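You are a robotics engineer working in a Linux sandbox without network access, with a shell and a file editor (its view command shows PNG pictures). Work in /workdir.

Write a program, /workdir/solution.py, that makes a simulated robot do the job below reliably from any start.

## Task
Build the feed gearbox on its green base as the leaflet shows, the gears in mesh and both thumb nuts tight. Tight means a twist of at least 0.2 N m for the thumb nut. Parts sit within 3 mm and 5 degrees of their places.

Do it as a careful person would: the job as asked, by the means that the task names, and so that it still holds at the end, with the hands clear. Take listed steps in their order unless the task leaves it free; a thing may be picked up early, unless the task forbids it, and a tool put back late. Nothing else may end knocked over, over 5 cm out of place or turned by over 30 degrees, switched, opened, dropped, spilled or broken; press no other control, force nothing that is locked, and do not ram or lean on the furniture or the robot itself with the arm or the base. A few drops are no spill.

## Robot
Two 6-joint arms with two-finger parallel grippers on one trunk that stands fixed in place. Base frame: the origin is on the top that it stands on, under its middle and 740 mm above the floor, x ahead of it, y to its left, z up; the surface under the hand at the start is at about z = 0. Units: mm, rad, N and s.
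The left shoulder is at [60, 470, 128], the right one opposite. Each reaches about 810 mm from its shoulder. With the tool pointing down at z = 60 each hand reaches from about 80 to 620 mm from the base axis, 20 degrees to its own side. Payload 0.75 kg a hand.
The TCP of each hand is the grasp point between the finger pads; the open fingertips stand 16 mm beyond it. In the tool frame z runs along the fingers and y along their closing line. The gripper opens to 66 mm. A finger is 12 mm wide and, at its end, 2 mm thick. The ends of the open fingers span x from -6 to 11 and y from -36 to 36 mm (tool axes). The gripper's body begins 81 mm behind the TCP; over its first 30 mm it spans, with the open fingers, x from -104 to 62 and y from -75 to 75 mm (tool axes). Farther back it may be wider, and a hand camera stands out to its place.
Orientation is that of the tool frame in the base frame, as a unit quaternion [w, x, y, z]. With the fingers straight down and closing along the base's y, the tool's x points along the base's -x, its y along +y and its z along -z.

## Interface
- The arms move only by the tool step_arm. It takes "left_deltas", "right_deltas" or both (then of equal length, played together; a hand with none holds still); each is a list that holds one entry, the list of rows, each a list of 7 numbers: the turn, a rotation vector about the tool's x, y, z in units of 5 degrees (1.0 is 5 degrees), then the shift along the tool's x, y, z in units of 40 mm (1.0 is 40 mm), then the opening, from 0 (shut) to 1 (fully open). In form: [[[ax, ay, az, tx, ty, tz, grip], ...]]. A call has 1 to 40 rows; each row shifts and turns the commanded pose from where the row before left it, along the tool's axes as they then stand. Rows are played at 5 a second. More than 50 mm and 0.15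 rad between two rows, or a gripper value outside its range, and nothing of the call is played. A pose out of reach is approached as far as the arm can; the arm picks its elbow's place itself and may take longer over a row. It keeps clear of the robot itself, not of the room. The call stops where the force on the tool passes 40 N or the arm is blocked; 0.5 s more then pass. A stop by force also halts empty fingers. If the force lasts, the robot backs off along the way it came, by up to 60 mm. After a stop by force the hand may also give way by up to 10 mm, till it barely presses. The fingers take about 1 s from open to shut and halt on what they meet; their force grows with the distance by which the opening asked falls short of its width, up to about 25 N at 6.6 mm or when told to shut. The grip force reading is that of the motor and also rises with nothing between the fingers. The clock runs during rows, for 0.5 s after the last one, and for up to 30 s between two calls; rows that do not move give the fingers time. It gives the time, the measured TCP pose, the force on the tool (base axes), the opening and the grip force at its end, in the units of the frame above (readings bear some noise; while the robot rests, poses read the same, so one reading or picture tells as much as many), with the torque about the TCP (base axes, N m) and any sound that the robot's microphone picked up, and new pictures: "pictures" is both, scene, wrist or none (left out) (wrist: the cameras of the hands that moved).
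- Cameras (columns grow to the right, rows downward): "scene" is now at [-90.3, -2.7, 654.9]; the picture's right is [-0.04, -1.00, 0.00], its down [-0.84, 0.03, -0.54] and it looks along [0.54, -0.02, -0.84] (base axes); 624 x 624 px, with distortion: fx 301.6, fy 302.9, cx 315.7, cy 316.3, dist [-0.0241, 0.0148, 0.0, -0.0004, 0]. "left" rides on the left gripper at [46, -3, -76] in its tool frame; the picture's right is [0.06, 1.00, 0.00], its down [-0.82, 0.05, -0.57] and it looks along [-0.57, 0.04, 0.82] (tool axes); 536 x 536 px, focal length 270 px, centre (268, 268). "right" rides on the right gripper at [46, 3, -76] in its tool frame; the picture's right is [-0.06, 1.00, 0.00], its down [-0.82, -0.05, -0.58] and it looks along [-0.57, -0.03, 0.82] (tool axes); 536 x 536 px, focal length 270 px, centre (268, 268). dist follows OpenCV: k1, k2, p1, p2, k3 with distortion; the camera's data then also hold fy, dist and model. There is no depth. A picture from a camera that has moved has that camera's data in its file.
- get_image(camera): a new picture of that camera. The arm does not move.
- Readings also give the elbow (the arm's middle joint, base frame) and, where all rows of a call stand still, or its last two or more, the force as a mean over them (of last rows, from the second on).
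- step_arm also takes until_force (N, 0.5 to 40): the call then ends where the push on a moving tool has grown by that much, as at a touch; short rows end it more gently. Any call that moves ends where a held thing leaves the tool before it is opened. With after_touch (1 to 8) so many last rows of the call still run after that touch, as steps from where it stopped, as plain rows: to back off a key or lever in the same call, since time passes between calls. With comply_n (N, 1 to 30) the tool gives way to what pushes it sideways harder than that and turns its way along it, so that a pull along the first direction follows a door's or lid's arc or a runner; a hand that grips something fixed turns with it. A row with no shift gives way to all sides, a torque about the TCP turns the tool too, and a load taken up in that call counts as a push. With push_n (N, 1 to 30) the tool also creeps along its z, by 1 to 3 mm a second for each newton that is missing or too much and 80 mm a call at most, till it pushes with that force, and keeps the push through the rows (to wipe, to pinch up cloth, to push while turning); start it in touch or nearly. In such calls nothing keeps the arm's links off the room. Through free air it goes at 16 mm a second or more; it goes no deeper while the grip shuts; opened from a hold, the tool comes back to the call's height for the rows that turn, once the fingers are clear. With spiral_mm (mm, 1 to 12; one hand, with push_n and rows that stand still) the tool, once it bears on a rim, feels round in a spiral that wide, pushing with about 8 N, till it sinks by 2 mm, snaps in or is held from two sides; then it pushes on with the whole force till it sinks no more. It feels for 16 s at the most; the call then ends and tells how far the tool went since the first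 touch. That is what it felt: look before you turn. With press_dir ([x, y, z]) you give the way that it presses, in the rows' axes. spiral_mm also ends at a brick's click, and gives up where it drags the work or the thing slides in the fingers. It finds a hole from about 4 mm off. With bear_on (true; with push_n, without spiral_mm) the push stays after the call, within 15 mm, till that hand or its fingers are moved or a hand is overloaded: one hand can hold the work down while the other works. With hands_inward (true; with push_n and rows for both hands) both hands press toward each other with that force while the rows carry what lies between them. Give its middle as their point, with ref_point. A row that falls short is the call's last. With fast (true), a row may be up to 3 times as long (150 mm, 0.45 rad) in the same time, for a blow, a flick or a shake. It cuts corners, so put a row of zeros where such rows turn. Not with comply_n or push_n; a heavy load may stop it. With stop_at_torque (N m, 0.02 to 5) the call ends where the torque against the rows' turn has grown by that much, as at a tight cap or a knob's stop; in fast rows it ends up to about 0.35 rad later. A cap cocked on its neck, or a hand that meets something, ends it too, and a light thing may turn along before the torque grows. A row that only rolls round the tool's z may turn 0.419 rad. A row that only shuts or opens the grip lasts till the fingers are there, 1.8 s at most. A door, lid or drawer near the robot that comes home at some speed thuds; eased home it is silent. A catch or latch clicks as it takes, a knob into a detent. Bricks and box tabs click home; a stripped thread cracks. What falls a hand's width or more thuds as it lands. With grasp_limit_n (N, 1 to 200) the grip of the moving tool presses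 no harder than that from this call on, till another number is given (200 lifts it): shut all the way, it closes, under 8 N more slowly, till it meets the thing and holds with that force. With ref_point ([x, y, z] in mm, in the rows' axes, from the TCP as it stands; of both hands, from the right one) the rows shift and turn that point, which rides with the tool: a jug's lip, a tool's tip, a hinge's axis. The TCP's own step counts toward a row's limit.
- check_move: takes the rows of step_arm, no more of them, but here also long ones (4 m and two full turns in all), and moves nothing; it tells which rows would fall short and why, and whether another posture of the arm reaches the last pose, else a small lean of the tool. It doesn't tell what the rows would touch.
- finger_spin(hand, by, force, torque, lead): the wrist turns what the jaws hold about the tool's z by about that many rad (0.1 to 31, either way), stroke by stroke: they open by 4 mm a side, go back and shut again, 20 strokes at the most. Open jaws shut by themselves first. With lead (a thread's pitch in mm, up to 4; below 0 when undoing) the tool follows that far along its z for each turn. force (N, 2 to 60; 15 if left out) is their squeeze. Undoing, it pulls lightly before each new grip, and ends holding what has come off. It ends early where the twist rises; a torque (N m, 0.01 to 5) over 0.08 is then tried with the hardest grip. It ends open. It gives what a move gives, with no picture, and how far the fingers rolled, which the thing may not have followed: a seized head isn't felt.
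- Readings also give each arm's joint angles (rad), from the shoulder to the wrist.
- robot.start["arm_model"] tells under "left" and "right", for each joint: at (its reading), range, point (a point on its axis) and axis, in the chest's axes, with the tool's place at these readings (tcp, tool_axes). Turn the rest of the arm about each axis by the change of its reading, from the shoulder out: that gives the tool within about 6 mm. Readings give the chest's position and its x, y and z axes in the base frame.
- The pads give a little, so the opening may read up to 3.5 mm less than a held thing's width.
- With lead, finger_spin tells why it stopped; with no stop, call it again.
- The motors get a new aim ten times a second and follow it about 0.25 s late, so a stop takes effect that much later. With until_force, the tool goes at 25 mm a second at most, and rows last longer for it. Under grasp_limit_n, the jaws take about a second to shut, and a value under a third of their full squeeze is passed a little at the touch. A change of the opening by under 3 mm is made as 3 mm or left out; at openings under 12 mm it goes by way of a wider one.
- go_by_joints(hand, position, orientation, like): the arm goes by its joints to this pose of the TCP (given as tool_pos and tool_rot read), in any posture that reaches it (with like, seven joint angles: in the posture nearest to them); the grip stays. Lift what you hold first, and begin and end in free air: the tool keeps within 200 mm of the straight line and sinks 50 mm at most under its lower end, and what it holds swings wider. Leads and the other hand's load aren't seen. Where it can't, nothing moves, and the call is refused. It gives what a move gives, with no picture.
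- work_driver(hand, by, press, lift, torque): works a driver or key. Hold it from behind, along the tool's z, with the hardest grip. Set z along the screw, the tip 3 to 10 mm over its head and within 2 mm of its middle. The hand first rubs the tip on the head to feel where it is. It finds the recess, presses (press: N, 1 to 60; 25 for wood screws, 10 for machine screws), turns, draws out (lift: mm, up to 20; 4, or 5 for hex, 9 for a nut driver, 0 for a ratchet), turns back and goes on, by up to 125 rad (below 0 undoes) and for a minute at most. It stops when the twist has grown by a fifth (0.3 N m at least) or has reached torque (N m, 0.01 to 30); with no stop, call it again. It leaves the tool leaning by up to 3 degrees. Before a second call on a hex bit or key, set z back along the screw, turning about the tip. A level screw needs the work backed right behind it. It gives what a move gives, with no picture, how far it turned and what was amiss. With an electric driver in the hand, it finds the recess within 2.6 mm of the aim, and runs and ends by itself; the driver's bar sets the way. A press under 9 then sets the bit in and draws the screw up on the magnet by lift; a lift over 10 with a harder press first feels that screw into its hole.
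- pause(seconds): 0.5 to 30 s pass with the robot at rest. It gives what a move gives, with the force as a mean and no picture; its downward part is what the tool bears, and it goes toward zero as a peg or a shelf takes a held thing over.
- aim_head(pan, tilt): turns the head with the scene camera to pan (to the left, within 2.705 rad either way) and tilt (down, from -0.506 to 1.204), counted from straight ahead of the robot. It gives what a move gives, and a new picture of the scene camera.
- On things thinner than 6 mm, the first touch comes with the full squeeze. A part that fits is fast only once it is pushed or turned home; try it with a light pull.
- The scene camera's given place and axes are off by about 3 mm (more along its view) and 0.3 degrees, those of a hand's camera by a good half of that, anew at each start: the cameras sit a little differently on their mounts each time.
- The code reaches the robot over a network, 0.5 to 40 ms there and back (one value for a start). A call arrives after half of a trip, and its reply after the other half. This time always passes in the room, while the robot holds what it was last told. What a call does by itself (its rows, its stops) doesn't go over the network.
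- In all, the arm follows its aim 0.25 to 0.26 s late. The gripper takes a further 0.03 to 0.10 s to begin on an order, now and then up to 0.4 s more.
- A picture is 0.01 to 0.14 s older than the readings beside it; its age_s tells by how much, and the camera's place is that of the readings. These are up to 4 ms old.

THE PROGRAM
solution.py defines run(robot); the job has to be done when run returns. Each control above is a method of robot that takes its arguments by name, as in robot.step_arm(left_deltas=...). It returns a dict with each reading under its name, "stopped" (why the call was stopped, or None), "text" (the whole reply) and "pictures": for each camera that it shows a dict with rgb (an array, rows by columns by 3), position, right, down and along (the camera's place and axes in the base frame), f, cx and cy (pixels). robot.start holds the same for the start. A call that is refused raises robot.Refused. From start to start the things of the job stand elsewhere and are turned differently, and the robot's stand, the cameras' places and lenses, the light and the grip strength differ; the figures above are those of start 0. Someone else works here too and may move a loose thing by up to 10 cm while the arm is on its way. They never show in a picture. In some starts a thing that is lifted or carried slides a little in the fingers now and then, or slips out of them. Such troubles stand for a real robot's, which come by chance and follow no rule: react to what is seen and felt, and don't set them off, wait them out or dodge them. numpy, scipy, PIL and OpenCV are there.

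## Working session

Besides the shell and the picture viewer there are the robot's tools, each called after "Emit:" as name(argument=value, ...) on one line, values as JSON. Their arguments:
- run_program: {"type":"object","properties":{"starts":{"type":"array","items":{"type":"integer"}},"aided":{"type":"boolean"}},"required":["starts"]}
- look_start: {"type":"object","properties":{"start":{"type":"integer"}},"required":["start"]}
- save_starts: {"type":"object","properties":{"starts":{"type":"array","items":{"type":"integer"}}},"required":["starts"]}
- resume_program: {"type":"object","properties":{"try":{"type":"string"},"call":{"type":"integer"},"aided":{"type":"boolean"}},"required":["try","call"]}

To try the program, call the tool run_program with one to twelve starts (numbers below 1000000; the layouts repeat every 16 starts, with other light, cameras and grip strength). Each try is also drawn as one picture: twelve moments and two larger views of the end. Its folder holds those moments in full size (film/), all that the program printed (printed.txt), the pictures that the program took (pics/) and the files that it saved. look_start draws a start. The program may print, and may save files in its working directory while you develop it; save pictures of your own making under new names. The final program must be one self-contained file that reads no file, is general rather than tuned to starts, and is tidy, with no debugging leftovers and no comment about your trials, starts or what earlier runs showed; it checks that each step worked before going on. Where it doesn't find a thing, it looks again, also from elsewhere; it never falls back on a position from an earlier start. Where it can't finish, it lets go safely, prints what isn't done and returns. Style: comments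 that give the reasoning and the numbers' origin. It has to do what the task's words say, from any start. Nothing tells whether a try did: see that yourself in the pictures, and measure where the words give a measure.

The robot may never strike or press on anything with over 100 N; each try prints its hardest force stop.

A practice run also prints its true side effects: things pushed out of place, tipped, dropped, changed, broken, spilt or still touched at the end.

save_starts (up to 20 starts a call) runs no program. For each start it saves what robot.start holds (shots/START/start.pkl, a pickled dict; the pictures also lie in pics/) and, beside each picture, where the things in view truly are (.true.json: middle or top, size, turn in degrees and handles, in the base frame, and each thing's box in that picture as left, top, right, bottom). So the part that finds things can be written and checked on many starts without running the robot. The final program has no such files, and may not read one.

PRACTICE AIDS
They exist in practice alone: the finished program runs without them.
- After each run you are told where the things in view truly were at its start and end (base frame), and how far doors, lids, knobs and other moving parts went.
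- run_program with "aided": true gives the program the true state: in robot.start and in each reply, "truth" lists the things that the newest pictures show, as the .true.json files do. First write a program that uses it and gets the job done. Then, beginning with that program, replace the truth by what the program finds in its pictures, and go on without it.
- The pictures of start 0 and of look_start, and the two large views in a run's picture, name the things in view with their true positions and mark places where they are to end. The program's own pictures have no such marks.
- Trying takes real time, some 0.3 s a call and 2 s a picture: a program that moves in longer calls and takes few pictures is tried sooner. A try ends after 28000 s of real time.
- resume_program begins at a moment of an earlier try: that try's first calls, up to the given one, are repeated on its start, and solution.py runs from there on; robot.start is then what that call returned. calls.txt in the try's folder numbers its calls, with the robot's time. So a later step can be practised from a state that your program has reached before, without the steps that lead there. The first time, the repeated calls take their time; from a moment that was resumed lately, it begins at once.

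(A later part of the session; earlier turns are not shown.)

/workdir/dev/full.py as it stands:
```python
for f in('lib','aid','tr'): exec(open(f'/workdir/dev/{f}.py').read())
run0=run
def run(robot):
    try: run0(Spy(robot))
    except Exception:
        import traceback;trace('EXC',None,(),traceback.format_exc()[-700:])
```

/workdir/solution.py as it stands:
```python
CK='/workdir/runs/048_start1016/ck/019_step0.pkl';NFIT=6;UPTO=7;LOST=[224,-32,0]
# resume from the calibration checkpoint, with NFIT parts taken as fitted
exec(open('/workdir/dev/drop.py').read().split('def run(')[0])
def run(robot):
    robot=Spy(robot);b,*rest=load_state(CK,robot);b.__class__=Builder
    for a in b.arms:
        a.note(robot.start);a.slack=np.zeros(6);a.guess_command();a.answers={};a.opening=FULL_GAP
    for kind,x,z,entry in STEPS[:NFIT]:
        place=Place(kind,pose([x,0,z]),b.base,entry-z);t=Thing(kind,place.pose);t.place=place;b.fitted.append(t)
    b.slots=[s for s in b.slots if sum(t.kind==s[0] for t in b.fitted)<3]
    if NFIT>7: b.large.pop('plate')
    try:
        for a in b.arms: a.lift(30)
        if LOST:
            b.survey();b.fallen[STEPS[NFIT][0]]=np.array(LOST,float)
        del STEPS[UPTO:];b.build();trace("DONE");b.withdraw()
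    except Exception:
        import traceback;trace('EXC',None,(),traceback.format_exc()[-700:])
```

```bash
cd /workdir; cp dev/full.py solution.py; cat src/p9_handling.py
```

```text
# ======================================================================================
# Handling: finding a part, picking it up and setting it down.
# ======================================================================================

def in_clear_view(view, point):
    """Whether a hand camera shows all that lies within 30 mm of a point, from no more than 280 mm."""
    around = point + 30 * np.array([heading(angle) for angle in np.arange(8) * np.pi / 4] + [UP])
    return view.shows(view.project(around)).all() and np.linalg.norm(point - view.camera[:3, 3]) < 280


class Handler(Bench):
    def merit(self, arm, things, tools, gap, rise, least=0.0):
        """The ease of these tool poses. Those within about 40 mm and 40 degrees of one that has
        failed come last, and one that has failed three times is ruled out."""
        failed = np.reshape(self.failed_grips, (-1, 1, 4, 4))
        likeness = np.exp(-(((tools - failed) / [1, 1, 1, 40]) ** 2).sum((2, 3)))
        return np.where((likeness > 0.98).sum(0) < 3, ease(arm, things, tools, gap, rise, least) - 15 * likeness.sum(0), -np.inf)

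    @contextlib.contextmanager
    def trying(self, tool):
        """Notes a tool pose as failed, unless what is tried with it runs through."""
        self.failed_grips.append(tool)
        yield
        self.failed_grips.pop()

    def plan(self, part, place, arms=None):
        """The best grip that takes the part to the place, as (merit, arm, tool pose at the part), or
        None. A part that has tumbled goes nowhere before it is stood up, so any level grip will do."""
        if part.tumbled:
            top = part.pose[:3, 2]
            yaws = np.arctan2(top[1], top[0]) + np.arange(24)[::1 if top[2] < -0.995 else 12] * np.pi / 12
            ends = [part.pose] + [part.pose @ END_FOR_END] * (part.kind == "shaft")
            tools = np.vstack([level_grips(part.kind, frame, yaws, TILTS) for frame in ends])
        else:
            grips = np.array([grip_pose(part.kind, yaw, tilt) for tilt in place.tilts for yaw in yaws_for(part.kind)])
            tools = part.pose @ grips
        best = None
        for arm in arms or self.arms:
            merit = self.merit(arm, self.things(), tools, taking_gap(part), LOOK_HEIGHT)
            if np.isfinite(merit.max()) and not part.tumbled:
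                # At the place the part may be turned any way, so only the tilt has to be the same.
                give = self.merit(arm, self.things(part), place.pose @ grips, open_gap(part.kind, 4), place.rise, -1)
                merit += give.reshape(len(place.tilts), -1).max(1).repeat(len(yaws_for(part.kind)))
            # A hand that is already over the part should not turn far from where it has measured.
            if arms:
                merit -= 3 * np.linalg.norm(turn_vector(tools[:, :3, :3] @ arm.tool[:3, :3].T), axis=1)
            while np.isfinite(merit.max()) and not arm.may_descend(tools[merit.argmax()], LOOK_HEIGHT, taking_gap(part)):
                merit[merit.argmax()] = -np.inf
            if np.isfinite(merit.max()) and (best is None or merit.max() > best[0]):
                best = merit.max(), arm, tools[merit.argmax()]
        return best

    def table_spots(self, part):
        """A grid of points on the table, and the room that the part would have round it at each."""
        spots = np.array([[x, y, 0.0] for x in range(100, 501, 25) for y in range(-350, 351, 25)])
        room = np.min([thing.shape.distance(carry(inverse(thing.pose), spots + 5 * UP)) for thing in self.things(part)], 0)
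        return spots, room - SHAPES[part.kind].corners()[:, 0].max()

    def free_spots(self, part, place):
        """Free places on the table from which a hand can take the part to the place, best first."""
        spots, room = self.table_spots(part)
        first, second = self.nearest_arm(part.middle), self.nearest_arm(place.pose[:3, 3])
        stretch = sum(np.maximum(np.linalg.norm(spots - arm.shoulder * [1, 1, 0], axis=1) - 520, 0) for arm in (first, second))
        detour = np.linalg.norm(spots - place.pose[:3, 3], axis=1)
        for k in np.argsort(0.3 * stretch + 0.03 * detour - np.minimum(room, 45))[:40]:
            spot = Place(part.kind, upright(spots[k], yaw_of(self.base.pose)))
            if room[k] > 18 and self.plan(Thing(part.kind, spot.pose), place):
                yield spot

    # ---------------------------------------------------------------- picking up

    def examine(self, view, part, reach):
        """Measures a loose part in a hand camera's picture and settles what it is and how it lies."""
        others = self.near(part.middle, part)
        found = {kind: self.find_resting(view, part, kind, reach, others) for kind in part.kinds}
        # The double gear's edges agree 0.9 as well as the output gear's or better if it is there, and 0.65 as
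        # well if it is not; a low par puts the line between. From below they look alike, so a fallen one is favoured.
        kind = max(found, key=lambda name: evidence(found[name], found.values(), 0.3 if "gear" in name else 0.7)
                   * (1.5 if name == part.kind and name in self.fallen else 1))
        trace(f"examine {kind}", view, [(SHAPES[kind], found[kind].pose, others)], *[x for k, s in found.items() for x in (k, s.score, s.count)], found[kind].pose[:3, 3], lean_of(found[kind].pose) / DEG, truly(kind, found[kind].pose))
        if not convincing(kind, found[kind]) or found[kind].count < 25:
            return self.dismiss(part)
        self.forget(part)
        part.become(kind, found[kind].pose)
        self.note_loose(part)
        return True

    def find_resting(self, view, part, kind, reach, others):
        """A part of this kind about where the given one is thought to be, however it rests."""
        ways = [self.find_standing(view, part, kind, reach, others)]
        # A small part may have been knocked over unnoticed; a gear only turns over in a fall.
        if kind in TUMBLES and (kind in self.fallen or part.tumbled or (ways[0].score < 0.6 and "gear" not in kind)):
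            ways += self.find_tumbled(view, part, kind, reach, others)
            trace("ways", None, (), [(round(lean_of(w.pose) / DEG), round(w.score, 2), w.count) for w in ways])
        return likeliest(ways)

    def levels_round(self, point, kind):
        """The heights of what lies under the rim of a part at this point, every 30 degrees."""
        radius = SHAPES[kind].corners()[:, 0].max()
        return [self.support(point + (radius + 6) * heading(angle)) for angle in np.arange(12) * np.pi / 6]

    def find_standing(self, view, part, kind, reach, others):
        """The part standing level or leaning on an edge. Each reading has to beat the plainest one
        by a margin, as more freedom always fits a little better."""
        shape, middle = SHAPES[kind], part.middle
        around = self.levels_round(middle, kind)
        level = part.pose[2, 3] if kind in ("shaft", "plate") and not part.tumbled else self.support(middle)
        heights = {level, *around} | ({SLOT_FLOOR} if kind == "shaft" and RACK_TOP in around else set())
        frames = {height: upright([*middle[:2], height], yaw_of(part.pose)) for height in heights}
        tries = [(0.05 * (height != level), sight(view, kind, frame, spread([10, 10, 0.8], [1, 1, 10]), reach, others))
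                 for height, frame in frames.items()]
        # Another level than the expected one has to lie under the part; the survey may be 10 mm off about its edge.
        tries = [(margin, found) for margin, found in tries
                 if not margin or self.support(found.pose[:3, 3], 10) > found.pose[2, 3] - 5]
        if kind == "plate":
            tries.append((0.1, view.locate(shape, [upright([*middle[:2], REST_TOP / 2], yaw_of(part.pose))],
                                           spread([10, 10, 6], 5), reach, others, (12, 9, 6, 4, 3, 2, 1.5, 1.5))))
        elif np.ptp(around) and kind != "shaft":
            # The rim rests on the lower level and the underside on the edge of the higher one.
            # The few edges of a small round part tell its lean much less surely than teeth do.
            downhill = sum((max(around) - height) * heading(k * np.pi / 6) for k, height in enumerate(around))
            frames = [resting(kind, [*middle[:2], min(around)], lean * DEG, np.arctan2(downhill[1], downhill[0]))
                      for lean in (12, 20, 30) + (40, 52) * ("gear" in kind)]
            tries += [(0.06 if shape.teeth else 0.18, sight(view, kind, frame, spread([10, 10, 2], [4, 4, 10]), reach, others))
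                      for frame in frames + [part.pose] * int(10 < lean_of(part.pose) / DEG < 60)]
        return best_after_margins(tries)

    def find_tumbled(self, view, part, kind, reach, others):
        """The best sighting for each way in which the part can lie, on each level that is near."""
        middle, ways = part.middle, []
        # Where both ends are alike, half a turn of bearings is enough.
        step = (5 if len(TUMBLES[kind]) == 1 else 10) * DEG
        bearings = np.arctan2(part.pose[1, 2], part.pose[0, 2]) + np.arange(-18, 18) * step
        sideways = view.hues if kind == "shaft" else view.tinted(COLOURS[kind]) if kind in COLOURS else view
        for lean, height in itertools.product(TUMBLES[kind], {self.support(middle), *self.levels_round(middle, kind)}):
            source, shape, turns = (sideways, OUTLINES[kind], bearings) if lean < 180 else (view, SHAPES[kind], SHAPES[kind].phases())
            # A face full of teeth tells its own height and lean, as when its rim has caught on an edge.
            doubt = spread([10, 10, 2], [4, 4, 10]) if shape.teeth else spread([10, 10, 0.5], [0.7, 0.7, 10])
            found = source.locate(shape, [resting(kind, [*middle[:2], height], lean * DEG, b) for b in turns],
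                                  doubt, reach, others, (5, 4, 3, 2, 1.5, 1.5))
            if shape.teeth:
                found = sight(view, kind, found.pose, doubt, 2, others)
                found.score *= found.count > 4 * shape.teeth    # a face seen edge-on agrees with any straight edge
            # A part can't rest on a level that is not under it, nor reach into the one that is.
            centre, lowest = Thing(kind, found.pose).middle, carry(found.pose, shape.corners())[:, 2].min()
            found.score *= self.support(centre, 5) >= height and lowest > self.support(centre, -3) - 4
            ways.append(found)
        return ways

    def view_of(self, point):
        """A hand camera's picture of a point, from high enough to pass over any part, or None."""
        options = []
        for arm in self.arms:
            tools = np.array([aimed(arm, point, yaw * DEG, tilt * DEG, distance)
                              for yaw in range(0, 360, 30) for tilt in (0, 20) for distance in (205, 245)])
            merit = self.merit(arm, self.things(), tools, FULL_GAP, 0, 10) - 0.02 * tools[:, 2, 3]
            options.append((merit.max(), arm, tools[merit.argmax()]))
        merit, arm, tool = max(options, key=lambda option: option[0])
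        if np.isinf(merit):
            return None
        arm.opening = FULL_GAP
        self.failed_grips.append(tool)      # if another look is needed, it is to be from elsewhere
        self.travel(arm, tool, pictures="wrist")
        return arm.look()

    def hunt(self, kind, guesses, enough=np.inf):
        """Looks for a part where these guesses put it, until one agrees well enough, and notes the
        likeliest find."""
        finds = []
        while guesses and all(find.score < enough for find in finds):
            view, first = self.view_of(guesses[0].middle), guesses[0]
            shown = [guess for guess in guesses if view and (guess is first or in_clear_view(view, guess.middle))]
            guesses = [guess for guess in guesses[1:] if guess not in shown]
            for guess in shown:
                known = [thing for thing in self.things() if kind not in thing.kinds or len(thing.kinds) == 1]
                others = self.near(guess.middle, *set(self.things()) - set(known))
                found = self.find_resting(view, guess, kind, 32, others)
                middle = Thing(kind, found.pose).middle
                trace(f"hunt {kind}", view, [(SHAPES[kind], found.pose, others)], guess.middle, found.score, found.count, middle, lean_of(found.pose) / DEG, truly(kind, found.pose))
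                # Only the rack holds a part inside itself.
                apart = clearance([thing for thing in known if thing.kind != "rack"], middle) > 3
                if convincing(kind, found) and found.count > 45 and apart and not self.was_dismissed(middle):
                    finds.append(found)
        if finds:
            self.note_loose(Thing(kind, likeliest(finds).pose))
        return bool(finds)

    def search(self, kind):
        """Goes over the whole table with the hand cameras, which see what is hidden from the head."""
        if kind == "plate":     # it is too long to be hidden
            return False
        points = [np.array([x, y, 0.0]) for x in range(30, 531, 50) for y in range(-450, 451, 50)]
        points.sort(key=lambda point: np.linalg.norm(point - self.fallen.get(kind, self.base.pose[:3, 3])))
        self.fallen.setdefault(kind, points[0])
        return self.hunt(kind, [Thing(kind, pose(point + self.support(point) * UP)) for point in points], 0.62)

    def pick_up(self, part, place):
        """Takes the part in a grip that suits the place. Returns the arm, or None if the hand
        camera shows that the survey was wrong about the part."""
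        _, arm, tool = self.plan(part, place)
        arm.opening = open_gap(part.kind, 7)
        with self.trying(tool):
            self.travel(arm, shifted(tool, LOOK_HEIGHT * UP), pictures="wrist")
        found = self.examine(arm.look(), part, 16)
        if not found:
            self.failed_grips.append(tool)      # glare may be to blame, so a later look is from elsewhere
        # A second look, from just over the part, has to bear out the one that the hand was aimed by.
        for _ in range(3):
            plan = found and part.kind == place.kind and self.plan(part, place, [arm])
            if not plan:
                break
            planned, tool, arm.opening = part.pose, plan[2], taking_gap(part)
            change = change_between(arm.tool, tool)
            with self.trying(tool):
                if np.linalg.norm(change[3:]) > 20 * DEG or np.hypot(*change[:2]) > 25:
                    self.travel(arm, shifted(tool, LOOK_HEIGHT * UP))
                arm.follow(arm.line(shifted(tool, 24 * UP), 10), pictures="wrist")
            found = self.examine(arm.look(), part, 5)
            if found and np.linalg.norm((part.pose - planned)[:3, 3]) < 6 and part.pose[:3, 2] @ planned[:3, 2] > 0.96:
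                seen = part.pose if part.kind == "plate" else turned_like(part.pose, planned)
                with self.trying(tool):
                    self.close_on(arm, part, seen @ inverse(planned) @ tool)
                self.forget(part)
                arm.lift(LOOK_HEIGHT, pictures="wrist")
                self.check_hold(arm, arm.look())
                return arm
            arm.lift(LOOK_HEIGHT - 24)
        return None

    def close_on(self, arm, part, tool):
        """Lowers the open fingers round the part, to this tool pose, and closes them."""
        arm.come_down(tool, (8, 0), within=1.1)
        if np.linalg.norm(arm.miss(tool)[:3]) > 4:
            raise Trouble(f"the {arm.side} hand did not get down to the {part.kind}")
        arm.grip(0)
        trace("closed", None, (), arm.gap, arm.miss(tool)[:3])
        width, height = (TURNING_GRIPS if part.tumbled else GRIPS)[part.kind]
        # The pads give a little, so the opening reads up to 3.5 mm less than the width.
        if not -4 < arm.gap - width < 2:
            raise Trouble(f"the fingers closed to {arm.gap} mm, which is not the {part.kind}'s width")
        arm.part, arm.hold = part, inverse(arm.tool) @ part.pose
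        arm.hold[1, 3] -= carry(arm.hold, height * UP)[1]    # closing has centred it
        arm.first_hold = arm.hold

    def pushes(self, part, length):
        """The ways to shift a part so far over the table that it can then be gripped, as (merit, arm,
        tool pose, opening, shift). The shut fingertips push it from behind. Beside a board, they may
        instead pinch the edge that stands above the board, which is too little to lift it by."""
        start, others = part.pose, self.things(part)
        corners = carry(start, part.shape.corners())
        axes = np.array([hand_axes(yaw, tilt) for yaw in np.arange(12) * np.pi / 6 for tilt in TILTS[:7]])
        grips = [(np.array([pose([*part.middle[:2], BOARD_TOP + 2 + 5 * abs(a[2, 0])] - a @ TIP, a) for a in axes]), taking_gap(part))]
        if part.tumbled or corners[:, 2].max() < BOARD_TOP + 4:
            grips = []
        for way in map(heading, np.arange(24) * np.pi / 12):
            rubs = clearance(others, corners + 5 * UP + np.linspace(0, length, 8)[:, None, None] * way).min(1)
            part.pose = shifted(start, length * way)
            then = rubs.min() > min(rubs[0], 0) - 2 and self.plan(part, Place(part.kind, part.pose))
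            part.pose = start
            if not then:
                continue
            behind = corners.mean(0) + (((corners - corners.mean(0)) @ way).min() - 12) * way
            pushing = np.array([pose([*behind[:2], corners[:, 2].min() + 4] - a @ TIP, a) for a in axes])
            for (tools, gap), arm in itertools.product([(pushing, 0)] + grips, self.arms):
                shift = (length + 8 * (gap == 0)) * way
                merit = (self.merit(arm, self.things(), tools, gap, LOOK_HEIGHT, -2 * (gap == 0))
                         + self.merit(arm, others, np.array([shifted(tool, shift) for tool in tools]), gap, LOOK_HEIGHT, -2))
                if np.isfinite(merit.max()):
                    # Along its axis a lying part slides, across it it would roll away.
                    worth = merit.max() + 0.5 * then[0] + 3 * rubs.min() + 10 * abs(way @ start[:3, 2])
                    yield worth, arm, tools[merit.argmax()], gap, shift

    def nudge(self, part):
        """Shifts a part that no grip can lift out onto the open table."""
        options = (option for length in (35, 65, 100) for option in sorted(self.pushes(part, length), key=lambda o: -o[0]))
        _, arm, tool, gap, shift = first_of((o for o in options if o[1].may_descend(o[2], LOOK_HEIGHT, o[3])), "no hand can get at it")
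        trace("nudge", None, (), arm.side, tool[:3, 3], gap, shift)
        arm.opening = gap
        with self.trying(tool):
            self.travel(arm, shifted(tool, LOOK_HEIGHT * UP))
            arm.come_down(tool, (24, 8, 0), within=1.5)
            arm.grip(0)
            self.forget(part)
            part.pose = shifted(part.pose, shift)
            arm.lost = part, part.middle
            arm.follow(arm.line(shifted(tool, shift), 4))
        arm.grip(gap)
        arm.lift(LOOK_HEIGHT)
        arm.opening = FULL_GAP

    def forget(self, part):
        """Takes a part off all the lists of what lies about."""
        rack = self.large.get("rack")
        self.slots = [(kind, place) for kind, place in self.slots
                      if not rack or kind != part.kind or np.linalg.norm(carry(rack.pose, place) - part.pose[:3, 3]) > 10]
        self.large = {kind: thing for kind, thing in self.large.items() if thing is not part}
        self.loose, self.identified = ([thing for thing in things if thing is not part]
                                       for things in (self.loose, self.identified))

    def dismiss(self, part):
        """Notes that there is no part where one was thought to be."""
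        self.forget(part)
        self.dismissed.append(part.middle)
        return False

    def note_loose(self, part):
        """Notes a part that has been seen from close by, in place of whatever was guessed to be there."""
        for thing in list(self.loose):
            if part.shape.distance(carry(inverse(part.pose), [thing.middle]))[0] < 6:
                self.forget(thing)
        if part.kind == "plate":
            self.large["plate"] = part
        else:
            self.loose.append(part)
            self.identified.append(part)

    def check_hold(self, arm, view):
        """Measures where the part sits in the fingers. As a rule it is where it was taken. It can
        also sink between the pads or swivel, but such a reading has to fit clearly better."""
        shape = looks_of(arm.part.kind, arm.part.pose)
        axes, taken = arm.tool[:3, :3], arm.tool @ arm.first_hold
        pinch = carry(arm.tool, pinch_point(arm.part.kind))
        others, reaches = self.near(pinch), (5, 3, 2, 1.5, 1.5)
        found = steady = view.fit(shape, arm.tool @ arm.hold, spread([1, 0.4, 0.8], [0.6, 0.8, 2], axes),
                                  others, taken, pinch, reaches)
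        sunk = clearest(view.fit(shape, shifted(taken, -drop * UP), spread([0.6, 0.6, 5], [0.8, 0.8, 2]),
                                 others, None, pinch, reaches) for drop in (2, 5, 8, 12, 16))
        if sunk.score > steady.score + 0.025 and (taken - sunk.pose)[2, 3] > 2.3:
            found = sunk
        if found.score < 0.6:
            starts = [changed(taken, np.r_[axes @ [x, 0, z], axes[:, 1] * swivel * DEG], pinch)
                      for x, z, swivel in itertools.product((-4, 0, 4), (0, 5), (-14, 0, 14))]
            swivelled = clearest(view.fit(shape, start, spread([3, 0.4, 3], [1.5, 8, 4], axes),
                                          others, None, pinch, (8, *reaches)) for start in starts)
            if swivelled.score > found.score + 0.15:
                found = swivelled
        trace(f"hold {arm.part.kind}", view, [(shape, found.pose, others)], steady.score, found.score, "SLID" * (found is not steady), change_between(arm.first_hold, inverse(arm.tool) @ found.pose, pinch_point(arm.part.kind)) * [1, 1, 1, 57, 57, 57], arm.gap, truly(arm.part.kind, found.pose))
        if found.score > 0.3:
            arm.hold = inverse(arm.tool) @ found.pose
            arm.first_hold = arm.first_hold if found is steady else arm.hold
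        elif not arm.part.tumbled:      # to be stood up, a part need not be measured finely
            raise Trouble(f"the {arm.part.kind} can't be made out in the fingers")

    # ---------------------------------------------------------------- setting down

    def best_yaw(self, arm, place, yaws):
        """The most convenient of these yaws for the held part at the place, or None if none will do."""
        tools = spun(place.pose, yaws) @ inverse(arm.hold)
        merit = self.merit(arm, self.things(), tools, open_gap(place.kind, 4), place.rise, -2.5)
        return yaws[merit.argmax()] if np.isfinite(merit.max()) else None

    def bring(self, arm, place, yaws):
        """Carries the part over its place, turned by one of these yaws, which it returns."""
        yaw = self.best_yaw(arm, place, yaws)
        if yaw is None:
            raise Trouble("the hand can't set it down in this grip")
        tool = place.pose @ upright([0, 0, 0], yaw) @ inverse(arm.hold)
        self.travel(arm, shifted(tool, place.rise * UP), pictures="wrist")
        return yaw

    def set_aside(self, arm, place):
        """Puts the part on the table. The soft arm presses with about 2 N for the last 5 mm."""
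        goal = place.pose @ upright([0, 0, 0], self.bring(arm, place, yaws_for(place.kind)))
        with contextlib.suppress(Trouble):      # it has to be put down however it is held
            self.check_hold(arm, arm.look())
        arm.follow(arm.line(shifted(goal, 6 * UP) @ inverse(arm.hold), 8))
        arm.follow(arm.line(shifted(goal, -5 * UP) @ inverse(arm.hold), 2), rest=2)
        part, arm.part = arm.part, None
        part.pose = shifted(goal, ((arm.tool @ arm.hold) - goal)[:3, 3] * [1, 1, 0])
        trace("set aside", None, (), (arm.tool @ arm.hold)[:3, 3], goal[:3, 3], lean_of(goal) / DEG, np.arccos(-arm.tool[2, 2]) / DEG)
        self.note_loose(part)
        arm.grip(open_gap(part.kind, 4))
        arm.lift(LOOK_HEIGHT)

    def turning_place(self, arm):
        """The free spot and the yaw at which the hand can best swing its part upright: (spot, yaw,
        the tilts that it can have there with the part lying, and with the part standing)."""
        kind, forward = arm.part.kind, arm.hold[0, 2] < 0
        spots, room = self.table_spots(arm.part)
        # The wrist has most play at a middle reach.
        promise = np.minimum(room, 70) - 0.2 * np.abs(np.linalg.norm(spots - arm.shoulder, axis=1) - 430)
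        options = []
        for _ in range(8):
            spot = spots[promise.argmax()]
            promise[np.linalg.norm(spots - spot, axis=1) < 55] = -np.inf
            for yaw in np.arange(12) * np.pi / 6:
                merits = [self.merit(arm, self.things(), level_grips(kind, resting(kind, spot, lean, yaw), [yaw], SWINGS),
                                     turning_gap(kind), 30) for lean in (np.pi / 2, 0)]
                # The hand comes upright, and can't swing through a posture that it can't have.
                stretches = [ndimage.label(np.isfinite(merit))[0] for merit in merits]
                lying, standing = (SWINGS[(stretch > 0) & (stretch == stretch[SWINGS == 0])] for stretch in stretches)
                if len(lying) and len(standing):
                    sweep = standing[-1] - lying[0] if forward else lying[-1] - standing[0]
                    worth = min(sweep / DEG, 90) + np.mean(merits, where=np.isfinite(merits))
                    options.append((worth, spot, yaw, lying, standing))
            if options and max(option[0] for option in options) > 95:
                break
        if not options:
            raise Trouble("there is no room to stand it up")
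        return max(options, key=lambda option: option[0])[1:]

    def stand_up(self, arm):
        """Stands the tumbled part that the hand holds on the table. The hand swings through 80
        degrees or so before its body meets the table, so it lays the part down, swings back and
        takes it again. The fingers stay round it meanwhile, as it would roll away."""
        part, kind = arm.part, arm.part.kind
        if kind == "shaft" and carry(inverse(arm.hold), pinch_point(kind))[2] < 34:
            arm.hold = arm.first_hold = arm.hold @ END_FOR_END      # the end that is held becomes its top
        spot, yaw, lying, standing = self.turning_place(arm)
        # From the side a large wheel shows too little to be measured, but its teeth keep it where it is laid.
        watched = "gear" not in kind
        # With the TCP at this height, the part swings 15 mm clear of the table.
        clear = (np.linalg.norm(part.shape.corners() - TURNING_GRIPS[kind][1] * UP, axis=1).max() + 25) * UP
        self.travel(arm, pose(spot + clear + 30 * UP, hand_axes(yaw)), pictures="wrist")
        for _ in range(4):
            if watched:
                self.check_hold(arm, arm.look())
            # In a given grip, the part's lean and the hand's tilt add up to this angle.
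            total = np.arctan2(-arm.hold[0, 2], -arm.hold[2, 2])
            for lean in np.array([0, 90, *TUMBLES.get(kind, ())]) * DEG * np.sign(total):
                tilt = np.clip(total - lean, *(lying if lean else standing)[[0, -1]])
                if abs(total - lean - tilt) < leeway(kind, lean):
                    break
            over = pose(spot + clear, hand_axes(yaw, tilt))
            corners = carry(over @ arm.hold, part.shape.corners())
            down = shifted(over, spot - [*corners.mean(0)[:2], corners[:, 2].min()])
            arm.follow(arm.line(over, 14))
            arm.come_down(shifted(down, 5 * UP), (0,), within=2)
            arm.follow(arm.line(shifted(down, -2 * UP), 2), rest=2)
            arm.part, part.pose = None, resting(kind, [*Thing(kind, arm.tool @ arm.hold).middle[:2], 0], lean, yaw)
            trace("laid", None, (), total / DEG, lean / DEG, tilt / DEG, lying[[0, -1]] / DEG, standing[[0, -1]] / DEG, spot, yaw, arm.miss(down)[:3], truly(kind, part.pose))
            self.note_loose(part)
            arm.grip(turning_gap(kind))
            if not lean:
                break
            # It swings back no farther than the next stroke needs: tilted pads grip with a corner only.
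            side, (rest, tilts) = np.sign(lean), (np.pi / 2, lying) if abs(lean) > 2 else (0, standing)
            back = [side * np.clip((side * tilts).max() + leeway(kind, rest) / 4 + rest - abs(lean), (side * lying).min(), 0)]
            arm.follow(arm.line(shifted(level_grips(kind, part.pose, [yaw], back)[0], 3 * UP), 14), pictures="wrist")
            trace("swung", arm.look(), [(OUTLINES[kind], part.pose)], truly(kind, part.pose))
            if watched:
                seen = likeliest(self.find_tumbled(arm.look(), part, kind, 6, self.near(part.middle, part)))
                trace("caged", arm.look(), [(OUTLINES[kind], seen.pose)], seen.score, lean_of(seen.pose) / DEG, truly(kind, seen.pose))
                if seen.score < 0.4 or abs(seen.pose[:3, 2] @ arm.tool[:3, 1]) > 0.3:
                    break
                part.pose = seen.pose
            self.close_on(arm, part, level_grips(kind, part.pose, [yaw], back)[0])
            self.forget(part)
            arm.lift(clear[2] - arm.tool[2, 3], pictures="wrist")
        if not arm.part:
            arm.follow(arm.line(arm.tool @ pose([0, 0, -25]), 8))
            arm.lift(LOOK_HEIGHT)
```

```bash
cd /workdir; cat src/pa_build.py
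```

```text
# ======================================================================================
# Building: the leaflet's steps.
# ======================================================================================

SHAFT_TOP, PLATE_TOP = 74.0, POST_TOP + 10
# Each part in the leaflet's order, with its place along the base (x runs to the right of one
# who reads the label), the height of its underside, and that of the rim or tip that it meets first.
STEPS = ([("shaft", x, SHAFT_TOP - 68, BASE_TOP) for x in (0, -HOLE_PITCH, HOLE_PITCH)]
         + [("double gear", 0, BASE_TOP, SHAFT_TOP), ("pinion", -HOLE_PITCH, BASE_TOP, SHAFT_TOP),
            ("collar", HOLE_PITCH, BASE_TOP, SHAFT_TOP), ("output gear", HOLE_PITCH, BASE_TOP + 14, SHAFT_TOP),
            ("plate", 0, POST_TOP, SHAFT_TOP)]
         + [("bush", x, POST_TOP, SHAFT_TOP) for x in (0, -HOLE_PITCH, HOLE_PITCH)]
         + [("nut", x, PLATE_TOP, STUD_TOP) for x in (-POST_PITCH, POST_PITCH)])
MESHING = ("pinion", "output gear")
# Heights over its seat at which a part meets a second edge: teeth, the studs or the plate's holes.
LEDGES = {"pinion": 12, "output gear": 12, "plate": STUD_TOP - POST_TOP - 3, "bush": 10}
SEATED = 3.5    # the pictures put a part that is on its seat 0 to 2 mm above it
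THREAD = 1.25 / (2 * np.pi)     # mm a radian, M8
FLAT = np.pi / 8                # the nut's knurled rim has 16 flats
# Twists on the nut in N m, beyond what the wrist reads while the nut runs free: three times the
# reading's noise, what the job asks, that and twice the noise, and what the hand aims for unless
# its pads slip first. The thread's own drag is left out, so such a twist errs on the low side.
BEARING, TIGHT, SURELY_TIGHT, VERY_TIGHT = 0.08, 0.2, 0.25, 0.29
NOT_FOUND = "it was not found"


class Builder(Handler):
    def fetch(self, place):
        """Brings a hand to hold a part for this place, and returns its arm."""
        stuck = []
        # Where the survey shows none, the head looks from other angles, then the spots at which a hand
        # camera saw nothing or something else get a second look, and last the hands search the whole table.
        remedies = [lambda: self.survey(0.35), lambda: self.survey(-0.35), self.survey_afresh, lambda: self.search(place.kind)]
        for _ in range(20):
            self.survey()
            suspects, self.suspects = self.suspects, []
            if suspects and place.kind != "plate" and self.hunt(place.kind, suspects):
                continue
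            parts = self.candidates(place, stuck)
            while remedies and not parts and not stuck:
                remedies.pop(0)()
                parts = self.candidates(place, stuck)
            trace("survey", None, (), [(t.kind, t.pose[:2, 3].astype(int).tolist()) for t in parts])
            if not parts:
                self.nudge(first_of(stuck, NOT_FOUND))
                stuck = []
                continue
            part = parts[0]
            part.become(place.kind, part.pose, part.kinds)
            # If no one grip suits both ends of the way, the part goes by way of a spot on the table.
            goals = itertools.chain([place], [] if part.tumbled else self.free_spots(part, place))
            goal = next((goal for goal in goals if self.plan(part, goal)), None)
            if goal:
                arm = self.pick_up(part, goal)
                if arm and part.tumbled:
                    self.stand_up(arm)
                elif arm and goal is not place:
                    self.set_aside(arm, goal)
                elif arm:
                    return arm
            else:
                # It takes two looks that agree before the hand may push at a thing.
                seen, middle, view = part in self.identified, part.middle, self.view_of(part.middle)
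                found = self.examine(view, part, 30) if view else self.dismiss(part)
                if found and seen and np.linalg.norm(part.middle - middle) < 5:
                    stuck.append(part)
        raise Trouble("it could not be picked up")

    def candidates(self, place, stuck):
        """The loose things that may be the part for this place: the surest first, then the nearest."""
        return sorted((thing for thing in self.things(*self.fitted, *stuck) if place.kind in thing.kinds),
                      key=lambda thing: (thing.kinds.index(place.kind), len(thing.kinds), thing not in self.identified,
                                         np.linalg.norm(thing.pose[:3, 3] - place.pose[:3, 3])))

    # ---------------------------------------------------------------- measuring at the base

    def register(self, arm, held=()):
        """Measures the held part, the base and what stands on it in one picture, so that what is
        left of the arm's errors drops out between them."""
        view, tip, held = arm.look(), carry(arm.tool, TIP), list(held)
        if arm.part:
            self.check_hold(arm, view)
            held = [(arm.part.shape, arm.tool @ arm.hold)]
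        others = held + self.near(tip, self.base)
        level = upright(self.base.pose[:3, 3] * [1, 1, 0], yaw_of(self.base.pose))
        found = view.fit(self.base.shape, self.base.pose, spread([2, 2, 1.2], [0.3, 0.3, 0.6]), others, level, tip,
                         (6, 4, 3, 2, 1.5, 1.5))
        if found.score < 0.6:
            pushed = view.locate(self.base.shape, spun(level, np.arange(-9, 10, 3) * DEG), spread([10, 10, 1.2], [0.3, 0.3, 3]), 25, others)
            found = pushed if pushed.score > found.score + 0.1 else found
        change = change_between(self.base.pose, found.pose, tip) * [1, 1, 1, 57, 57, 57]   # trace
        if found.score < 0.45:
            trace("register", view, [(self.base.shape, found.pose, others)], "FAILED", found.score, found.count, change)
            raise Trouble("the base is not where it was")
        self.move(self.base, found.pose)
        for part in self.fitted:
            if part.kind in ("shaft", "double gear", "plate"):
                seen = self.measure_fitted(view, part, held)
                if seen.score > 0.55 and seen.count > 40:
                    self.note_fitted(part, seen.pose)
        trace("register", view, [(t.shape, t.pose, held + self.near(t.pose[:3, 3], t)) for t in [self.base] + self.fitted], found.score, found.count, change)
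        return view

    def note_fitted(self, part, seen):
        """A part on its seat is at a known height and level, whatever the picture says; only a shaft leans."""
        position = [*seen[:2, 3], part.place.pose[2, 3]]
        part.pose = pose(position, seen[:3, :3] if part.kind == "shaft" else turned_like(part.place.pose, seen)[:3, :3])
        if part not in self.fitted:
            self.fitted.append(part)
            self.suspects = []

    def measure_fitted(self, view, part, held=(), height=0.0):
        """A part at its place or so far above it. A shaft can lean by 2 degrees in its hole."""
        others = list(held) + self.near(part.pose[:3, 3], part)
        expected = shifted(turned_like(part.place.pose, part.pose), height * UP)
        if part.kind == "shaft":
            return view.fit(part.shape, expected, spread([0.2, 0.2, 1], [1.2, 1.2, 0.01]), others, None,
                            carry(expected, 8 * UP), (6, 4, 3, 2, 1.5))
        if part.shape.teeth:
            return sight(view, part.kind, expected, spread([0.7, 0.7, 1], [0.7, 0.7, 10]), 1, others)
        return view.fit(part.shape, expected, spread([0.7, 0.7, 1], 0.5), others, reaches=(5, 3, 2, 1.5, 1.5))

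    def yaws_at(self, arm, place):
        """The yaws that the held part may have at its place: for a nut, that at the start of a
        stroke; for a wheel, those at which its teeth fall into the gaps of the double gear's."""
        if place.kind == "nut":
            return [yaw_of(inverse(place.pose) @ self.stroke_range(arm, place)[0] @ arm.hold)]
        if place.kind not in MESHING:
            return yaws_for(place.kind)
        teeth = SHAPES[place.kind].teeth
        double = next(part for part in self.fitted if part.kind == "double gear")
        yaw = yaw_of(inverse(self.base.pose) @ double.pose)
        # Count in pitches from the line between the shafts to a tooth, on both wheels in the
        # same sense: in mesh the two counts add up to one half.
        if place.kind == "pinion":
            other, towards = (yaw + np.pi / 26 - np.pi) * 26 / (2 * np.pi), 0
        else:
            other, towards = yaw * 14 / (2 * np.pi), np.pi - np.pi / 26
        return towards + (0.5 - other + np.arange(teeth)) * 2 * np.pi / teeth

    def tool_for(self, arm, place, yaw, height):
        """The tool pose that has the held part so far above its place. On a shaft it follows the shaft's lean."""
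        goal = place.pose @ upright(height * UP, yaw)
        for shaft in self.fitted:
            if shaft.kind == "shaft" and place.kind != "plate" and shaft.place.frame[0, 3] == place.frame[0, 3] and height > 14:
                goal[:2, 3] = carry(shaft.pose, min(goal[2, 3] - shaft.pose[2, 3], 68) * UP)[:2]
        return goal @ inverse(arm.hold)

    def offset(self, arm, place):
        """Where the held part is, seen from its place."""
        return (inverse(place.pose) @ arm.tool @ arm.hold)[:3, 3]

    # ---------------------------------------------------------------- fitting

    def approach(self, arm, place, yaws):
        """Brings the part to 3 mm over its entry, looking twice on the way. Returns its yaw."""
        yaw = self.bring(arm, place, yaws)
        self.register(arm)
        arm.come_down(self.tool_for(arm, place, yaw, place.depth + 11), (0,), arm.hold[:3, 3], 3, pictures="wrist")
        self.register(arm)
        arm.come_down(self.tool_for(arm, place, yaw, place.depth + 3), (3, 0), arm.hold[:3, 3], 0.8)
        arm.settle()
        trace_pose("above", self, arm, place)
        return yaw

    def sink(self, arm, place, yaw, height, radius=0.0, rock=0.0, **options):
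        """Aims the part at a height, and returns where it gets to. The arm yields 2 mm to the
        newton, so a rim stops it gently. A chamfer catches it from 1.5 mm off; to catch it from
        farther, it circles on the way with this radius, and a wheel rocks by this angle. The
        last rows run straight, so that the part is not left pressed to one side."""
        top = (inverse(place.pose) @ arm.true_tool(arm.aim) @ arm.hold)[2, 3]
        rows = 38 if radius else int(abs(top - height) / 2.5) + 1
        tools = []
        for share in np.arange(1, rows + 1) / rows:
            swell = np.clip(8 * min(share, 0.88 - share), 0, 1)
            tool = self.tool_for(arm, place, yaw + swell * rock * np.sin(7 * np.pi * share), top + share * (height - top))
            tools.append(shifted(tool, swell * radius * heading(10 * np.pi * share)))
        arm.follow(arm.angles_for(tools, arm.aim)[0], rest=2, touching=True, **options)
        trace_pose(f"sink {height:.0f} r{radius}", self, arm, place)
        return self.offset(arm, place)[2]

    def pass_edge(self, arm, place, yaw, edge, radius, rock=0.0):
        """Feels the part past an edge at this height, and tells whether it has got past."""
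        height = self.sink(arm, place, yaw, edge - 8, radius, rock)
        # Friction in the joints can hold the arm back by some mm, which a firmer push tells from a rim.
        if edge - 4 < height < edge - 0.5:
            height = self.sink(arm, place, yaw, edge - 13)
        return height < edge - 4

    def enter(self, arm, place):
        """Starts the part on its shaft or stud, or in its hole."""
        for radius in (1.6, 2.2, 2.8, 2.0):
            yaw = self.approach(arm, place, self.yaws_at(arm, place))
            if place.kind == "nut":
                # A nut stays on the tip until it is turned, so the picture has to tell.
                self.sink(arm, place, yaw, place.depth - 7, radius - 0.6, pictures="wrist")
                self.register(arm)
                trace_pose("nut on", self, arm, place)
                if np.hypot(*self.offset(arm, place)[:2]) < 2:
                    return
            elif self.pass_edge(arm, place, yaw, place.depth, radius):
                return
            trace("MISSED")
            self.sink(arm, place, yaw, place.depth + 15)
        raise Trouble(f"the {place.kind} did not enter")

    def seat(self, arm, place):
        """Takes a part that has entered down to its seat, or as far as it will go."""
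        turned = yaw_of(inverse(place.pose) @ arm.tool @ arm.hold)
        yaw = min(self.yaws_at(arm, place), key=lambda other: abs(wrap(other - turned)))
        ledge = LEDGES.get(place.kind)
        if ledge and self.offset(arm, place)[2] > ledge - 4:
            pitch = 2 * np.pi / arm.part.shape.teeth if place.kind in MESHING else 0.0
            for radius, rock in [(1.0, 0.15), (1.5, 0.7), (2.5, 0.7)]:
                self.sink(arm, place, yaw, ledge + 2)
                if self.pass_edge(arm, place, yaw, ledge, radius, rock * pitch):
                    break
                trace("LEDGE")
            else:
                return
        while self.offset(arm, place)[2] > 14:
            aim = max(self.offset(arm, place)[2] - 15, 4)
            if self.sink(arm, place, yaw, aim) > aim + 6 and self.sink(arm, place, yaw, aim, 1.5) > aim + 6:
                trace("JAMMED")
                return
        if self.sink(arm, place, yaw, -4) > SEATED:
            trace("HIGH")
            self.sink(arm, place, yaw, -6, 1.3)

    def find_at(self, arm, place, left):
        """The part that the hand camera sees at the place or above it, or None. `left` is the
        part that the fingers have just let go of there, if any."""
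        part = left or Thing(place.kind, place.pose)
        part.place = place
        if np.linalg.norm((arm.tool - place.pose)[:2, 3]) > 60:
            arm.opening = open_gap(part.kind, 7)
            self.travel(arm, shifted(self.grip_at(arm, part), (place.depth + 30) * UP), pictures="wrist")
        view = self.register(arm, [(part.shape, part.pose)] if left else [])
        heights = {0, LEDGES.get(place.kind, 6), np.clip((part.pose - place.pose)[2, 3], 0, place.depth)}
        # The edges of an empty place can agree by up to 0.55; a higher reading has to fit clearly better.
        tries = [(0.1 * (height > 0), self.measure_fitted(view, part, height=height)) for height in heights]
        seen = best_after_margins(tries)
        trace("released", None, (), seen.score, seen.count, (inverse(place.pose) @ seen.pose)[:3, 3], truly(part.kind, seen.pose))
        part.pose = seen.pose
        return part if seen.score > (0.35 if left else 0.6) else None

    def grip_at(self, arm, part):
        """A tool pose that grips a part at its place or above it."""
        if part.kind == "nut":
            return shifted(self.stroke_range(arm, part.place)[0], (part.pose - part.place.pose)[:3, 3])
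        plan = self.plan(part, part.place, [arm])
        if not plan:
            raise Trouble(f"the hand has no room to take the {part.kind} again")
        return plan[2]

    def take_again(self, arm, part):
        """Grips a part that has stopped short of its seat."""
        trace("AGAIN")
        tool = self.grip_at(arm, part)
        arm.grip(open_gap(part.kind, 5))
        self.travel(arm, shifted(tool, LOOK_HEIGHT * UP))
        arm.follow(arm.line(shifted(tool, 24 * UP), 10))
        with self.trying(tool):
            self.close_on(arm, part, tool)
        arm.settle()

    # ---------------------------------------------------------------- the nuts

    def stroke_range(self, arm, place):
        """Tool poses at the nut, 0.1 rad apart in the sense that tightens, through the longest
        stretch in which the wrist can roll and the hand has room."""
        middle = place.pose @ grip_pose("nut", 0, 0)
        rolled = arm.angles_for(middle)[0] @ arm.roll
        tools = np.array([middle @ upright([0, 0, 0], angle - rolled) for angle in np.arange(-2.4, 2.41, 0.1)])
        free = room_for_hand(self.things(), tools, open_gap("nut", 5)) > 2
        stretches, count = ndimage.label(free)
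        if count == 0:
            raise Trouble("the hand has no room to turn the nut")
        return tools[stretches == np.bincount(stretches)[1:].argmax() + 1]

    def turn_nut(self, arm, angle, step, **options):
        count = max(round(angle / step), 1)
        tools = [shifted(arm.tool @ upright([0, 0, 0], angle * share), -THREAD * angle * share * UP)
                 for share in np.arange(1, count + 1) / count]
        arm.follow(arm.angles_for(tools, arm.angles + np.outer(np.arange(1, count + 1) / count, angle * arm.roll))[0], **options)
        return arm.reply[arm.side + "_wrist_torque"][2]

    def tighten(self, arm, drag):
        """Adds twist in small steps, and returns the most that the nut has had. Pads that slip
        ride up on the knurls and walk off the nut, so it ends at the first signs of that."""
        start, twists, gaps = arm.tool[:3, 3], [0.0], [arm.gap]
        for step in range(14):
            twists.append(self.turn_nut(arm, 0.035, 0.035, rest=2) - drag)
            gaps.append(arm.gap)
            trace("twist", None, (), twists[-1], arm.tool[:3, 3], arm.gap)
            most = np.convolve(twists, [0.5, 0.5], "valid").max()      # of two readings, against their noise
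            # Pads that have closed on the knurls' crests give no twist until they have slid off them.
            running_free = step >= 4 and most < BEARING and arm.gap > gaps[-4] - 0.15
            slipping = arm.gap > min(gaps) + 0.55 or np.linalg.norm(arm.tool[:3, 3] - start) > 1.5
            if most > VERY_TIGHT or running_free or slipping:
                break
        return most

    def screw_on(self, arm, place):
        """Turns the nut down stroke by stroke, looking at it before each new grip, until it is tight."""
        tools = self.stroke_range(arm, place)
        # The last 0.5 rad of the range are kept for tightening; a call has room for 3.9 rad.
        stroke = np.clip(0.1 * (len(tools) - 6), 0.3, 3.9)
        height, drags, twists, limit = min(self.offset(arm, place)[2], place.depth - 1), [0.1], [], 0.05
        nut, arm.part = arm.part, None
        nut.place, nut.pose = place, arm.tool @ arm.hold
        trace_state("nut", self, arm, place, nut)
        # The thread takes about 40 rad. Once the nut bears, it is only turned in small steps.
        for _ in range(int(60 / stroke) + 6):
            gripped, bears = arm.tool[:3, 3], bool(twists)
            if not bears:
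                # Slowly, as a stop takes 0.25 s to act, and 0.2 rad past the seat the pads would slip.
                drag = self.turn_nut(arm, stroke, 0.1, stop_at_torque=limit)
                trace("stroke", None, (), limit, drag, arm.tool[:3, 3] - gripped, arm.gap, bool(arm.reply["stopped"]))
                bears = arm.reply["stopped"] or drag > np.median(drags) + BEARING
                drags += [] if bears else [abs(drag)]
            self.check_nut_grip(arm, gripped)
            twist = self.tighten(arm, np.median(drags)) if bears else 0.0
            if bears and twist < BEARING:
                limit = min(limit + 0.03, 0.11)     # it was only a rough spot in the thread
            # A nut that bears can't turn to suit the pads, so they come back by a whole number of flats.
            askew = yaw_of(inverse(tools[0]) @ arm.tool) % FLAT if twist > BEARING else 0.0
            start = pose(arm.tool[:3, 3], (tools[0] @ upright([0, 0, 0], askew))[:3, :3])
            arm.grip(open_gap("nut", 5))
            back = arm.angles_for(start)[0] - arm.angles
            arm.follow(arm.angles + np.linspace(0, 1, int(np.abs(back).max() / 0.14) + 6)[1:, None] * back, pictures="wrist")
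            seen = self.measure_fitted(self.register(arm), nut, height=max(height - THREAD * stroke, 0))
            height = (inverse(place.pose) @ seen.pose)[2, 3]
            trace("nut seen", None, (), seen.score, (inverse(place.pose) @ seen.pose)[:3, 3], twist, truly("nut", seen.pose))
            if seen.score < 0.4:
                raise Trouble("it can't be made out on its stud")
            nut.pose = seen.pose
            # A nut that binds at the top of its thread gives twist as well, but it is seen
            # about 7 mm over the plate, and a seated one at most 2 mm.
            twists = twists + [twist] if twist > BEARING and height < 4 else []
            if twists and (twist > SURELY_TIGHT or len(twists) == 3):
                if max(twists) <= TIGHT:
                    self.doubts.append(f"one nut took only {max(twists):.2f} N m before the pads slipped")
                self.note_fitted(nut, nut.pose)
                return arm.lift(45)
            start[:3, 3] = carry(nut.pose, GRIPS["nut"][1] * UP) - start[:3, :3] @ pinch_point("nut")
            arm.come_down(start, (), pinch_point("nut"), 0.8)
            arm.grip(0)
            self.check_nut_grip(arm, start[:3, 3])
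        raise Trouble("it did not become tight")

    def check_nut_grip(self, arm, gripped):
        """Fingers that have left the nut's middle would push the loose base about by the nut."""
        if arm.gap < GRIPS["nut"][0] - 2 or np.linalg.norm(arm.tool[:2, 3] - gripped[:2]) > 6:
            raise Trouble("the fingers have come off it")

    # ---------------------------------------------------------------- the whole job

    def release(self, place):
        """Opens the hands and raises them clear. A part that has entered is let go where it is,
        and returned: drawn off again, it could bind and bring its shaft along. Any other is kept."""
        left = None
        for arm in self.arms:
            if arm.part:
                offset = self.offset(arm, place)
                if np.hypot(*offset[:2]) < 6 and offset[2] < place.depth - 3:
                    left, arm.part = arm.part, None
                    left.pose = arm.tool @ arm.hold
            if arm.opening == 0 and not arm.part:
                arm.grip(max(arm.gap + 8, open_gap(place.kind, 4)))
                arm.lift(20 if place.kind == "shaft" else 45, pictures="wrist")
            elif arm.tool[2, 3] < 120:
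                arm.lift(45)
        return left

    def put_down(self, place):
        """Stands what a hand still holds on the table, so that it can be taken in a fresh grip."""
        for arm in self.arms:
            if arm.part and arm.part.tumbled:
                self.stand_up(arm)
            elif arm.part:
                arm.part.pose = arm.tool @ arm.hold
                spots = (spot for spot in self.free_spots(arm.part, place)
                         if self.best_yaw(arm, spot, yaws_for(spot.kind)) is not None)
                self.set_aside(arm, first_of(spots, f"there is no room to put the {place.kind} down"))

    def fit_part(self, place):
        """Fits a part and checks it. Each round goes on from wherever the one before has left it."""
        self.place, arm, troubled, searches = place, None, False, 0
        for attempt in range(12):
            try:
                left = self.release(place) if attempt else None
                if troubled:
                    self.survey()
                troubled = False
                self.put_down(place)
                part = arm and self.find_at(arm, place, left)
                if not part:
                    arm = None      # nothing is at the place, even if the next line fails
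                    arm = self.fetch(place)
                    self.enter(arm, place)
                elif place.kind != "nut" and (part.pose - place.pose)[2, 3] < SEATED:
                    return self.note_fitted(part, part.pose)
                else:
                    self.take_again(arm, part)
                if place.kind == "nut":
                    return self.screw_on(arm, place)
                self.seat(arm, place)
            except (Trouble, self.robot.Refused) as trouble:
                trace("TROUBLE", None, (), trouble)
                print(f"Trouble with the {place.kind}: {trouble}.")
                troubled = True
                trace_state("trouble", self, place)
                searches += str(trouble) == NOT_FOUND
                if searches == 2:   # the whole table has been gone over twice
                    break
        raise Trouble(f"the {place.kind} could not be fitted")

    def prepare(self):
        """Finds the base, if need be with the head turned, and calibrates both arms on it."""
        for pan in (0, 0.35, -0.35):
            if "base" not in self.large:
                with contextlib.suppress(Trouble):
                    self.survey(pan)
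        if "base" not in self.large:
            raise Trouble("the base was not found")
        for arm in self.arms:
            self.calibrate(arm)

    def build(self):
        """Fits what is not fitted yet, in the leaflet's order."""
        for kind, x, z, entry in STEPS[len(self.fitted):]:
            trace_state(f"step{len(self.fitted)}", self)
            self.fit_part(Place(kind, pose([x, 0, z]), self.base, entry - z))

    def withdraw(self):
        """Leaves the hands empty and clear, however far the job has got. A step that fails does
        not keep the next one from being tried."""
        steps = [functools.partial(self.park, arm) for arm in self.arms]
        if self.place and len(self.fitted) < len(STEPS):
            steps = [functools.partial(step, self.place) for step in (self.release, self.put_down)] + steps
        for step in steps:
            try:
                step()
            except (Trouble, self.robot.Refused) as trouble:
                print(f"While clearing the hands: {trouble}.")


def run(robot):
    builder = Builder(robot)
    try:
        builder.prepare()
        builder.build()
        trace("DONE")
        print(f"The gearbox is built, but {' and '.join(builder.doubts)}." if builder.doubts
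              else "The gearbox is built, with both nuts tight.")
    except (Trouble, robot.Refused) as trouble:
        trace("EXC", None, (), trouble)
        missing = ", ".join(kind for kind, *_ in STEPS[len(builder.fitted):])
        print(f"The job is not finished, as {trouble}. Not fitted: {missing}.")
    builder.withdraw()
```

Emit:
run_program(starts=[1022])

```text
start 1022: the program ran to its end; ended at 1317 s after 471 calls; force stops 0; side effects: none; picture: runs/051_start1022/film.png
truly, at the start (base frame, mm): gear shaft middle [201.0, 223.0, 38.0], turned -94.0 degrees; flanged bush middle [138.0, 226.0, 30.0], turned -94.0 degrees; gear shaft middle [198.0, 167.0, 38.0], turned -94.0 degrees; flanged bush middle [134.0, 171.0, 30.0], turned -94.0 degrees; gear shaft middle [195.0, 111.0, 38.0], turned -94.0 degrees; flanged bush middle [131.0, 115.0, 30.0], turned -94.0 degrees; small pinion middle [473.0, -302.0, 13.0], turned -167.0 degrees; double gear middle [315.0, -353.0, 23.0], turned 49.0 degrees; spacer collar middle [375.0, -265.0, 7.0], turned -129.0 degrees; output gear middle [10.0, -169.0, 6.0], turned -125.0 degrees; bearing plate middle [352.0, -62.0, 25.0], turned -112.0 degrees; thumb nut middle [193.0, -474.0, 9.0], turned 73.0 degrees; thumb nut middle [387.0, -326.0, 9.0], turned 178.0 degrees; plate rest middle [352.0, -62.0, 10.0], turned -112.0 degrees; gearbox base middle [230.0, -100.0, 35.0], turned -90.0 degrees; shaft board middle [166.0, 169.0, 10.0], turned -94.0 degrees
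truly, at the end (base frame, mm): gear shaft middle [229.0, -141.0, 40.0], turned -29.0 degrees; flanged bush middle [229.0, -141.0, 59.0], turned 45.0 degrees; gear shaft middle [228.0, -60.0, 40.0], turned -112.0 degrees; flanged bush middle [228.0, -60.0, 59.0], turned 31.0 degrees; gear shaft middle [229.0, -100.0, 40.0], turned -105.0 degrees; flanged bush middle [229.0, -100.0, 59.0], turned -120.0 degrees; small pinion middle [228.0, -60.0, 35.0], turned -91.0 degrees; double gear middle [229.0, -100.0, 35.0], turned 92.0 degrees; output gear middle [230.0, -140.0, 42.0], turned -146.0 degrees; bearing plate middle [229.0, -101.0, 54.0], turned -89.0 degrees; thumb nut middle [230.0, -192.0, 68.0], turned -125.0 degrees; thumb nut middle [228.0, -8.0, 68.0], turned -15.0 degrees; gear board middle [260.0, -350.0, 5.0], turned -90.0 degrees; shaft board middle [166.0, 169.0, 10.0], turned -93.0 degrees; gearbox base middle [229.0, -100.0, 35.0], turned -89.0 degrees
The gearbox is built, with both nuts tight.
```

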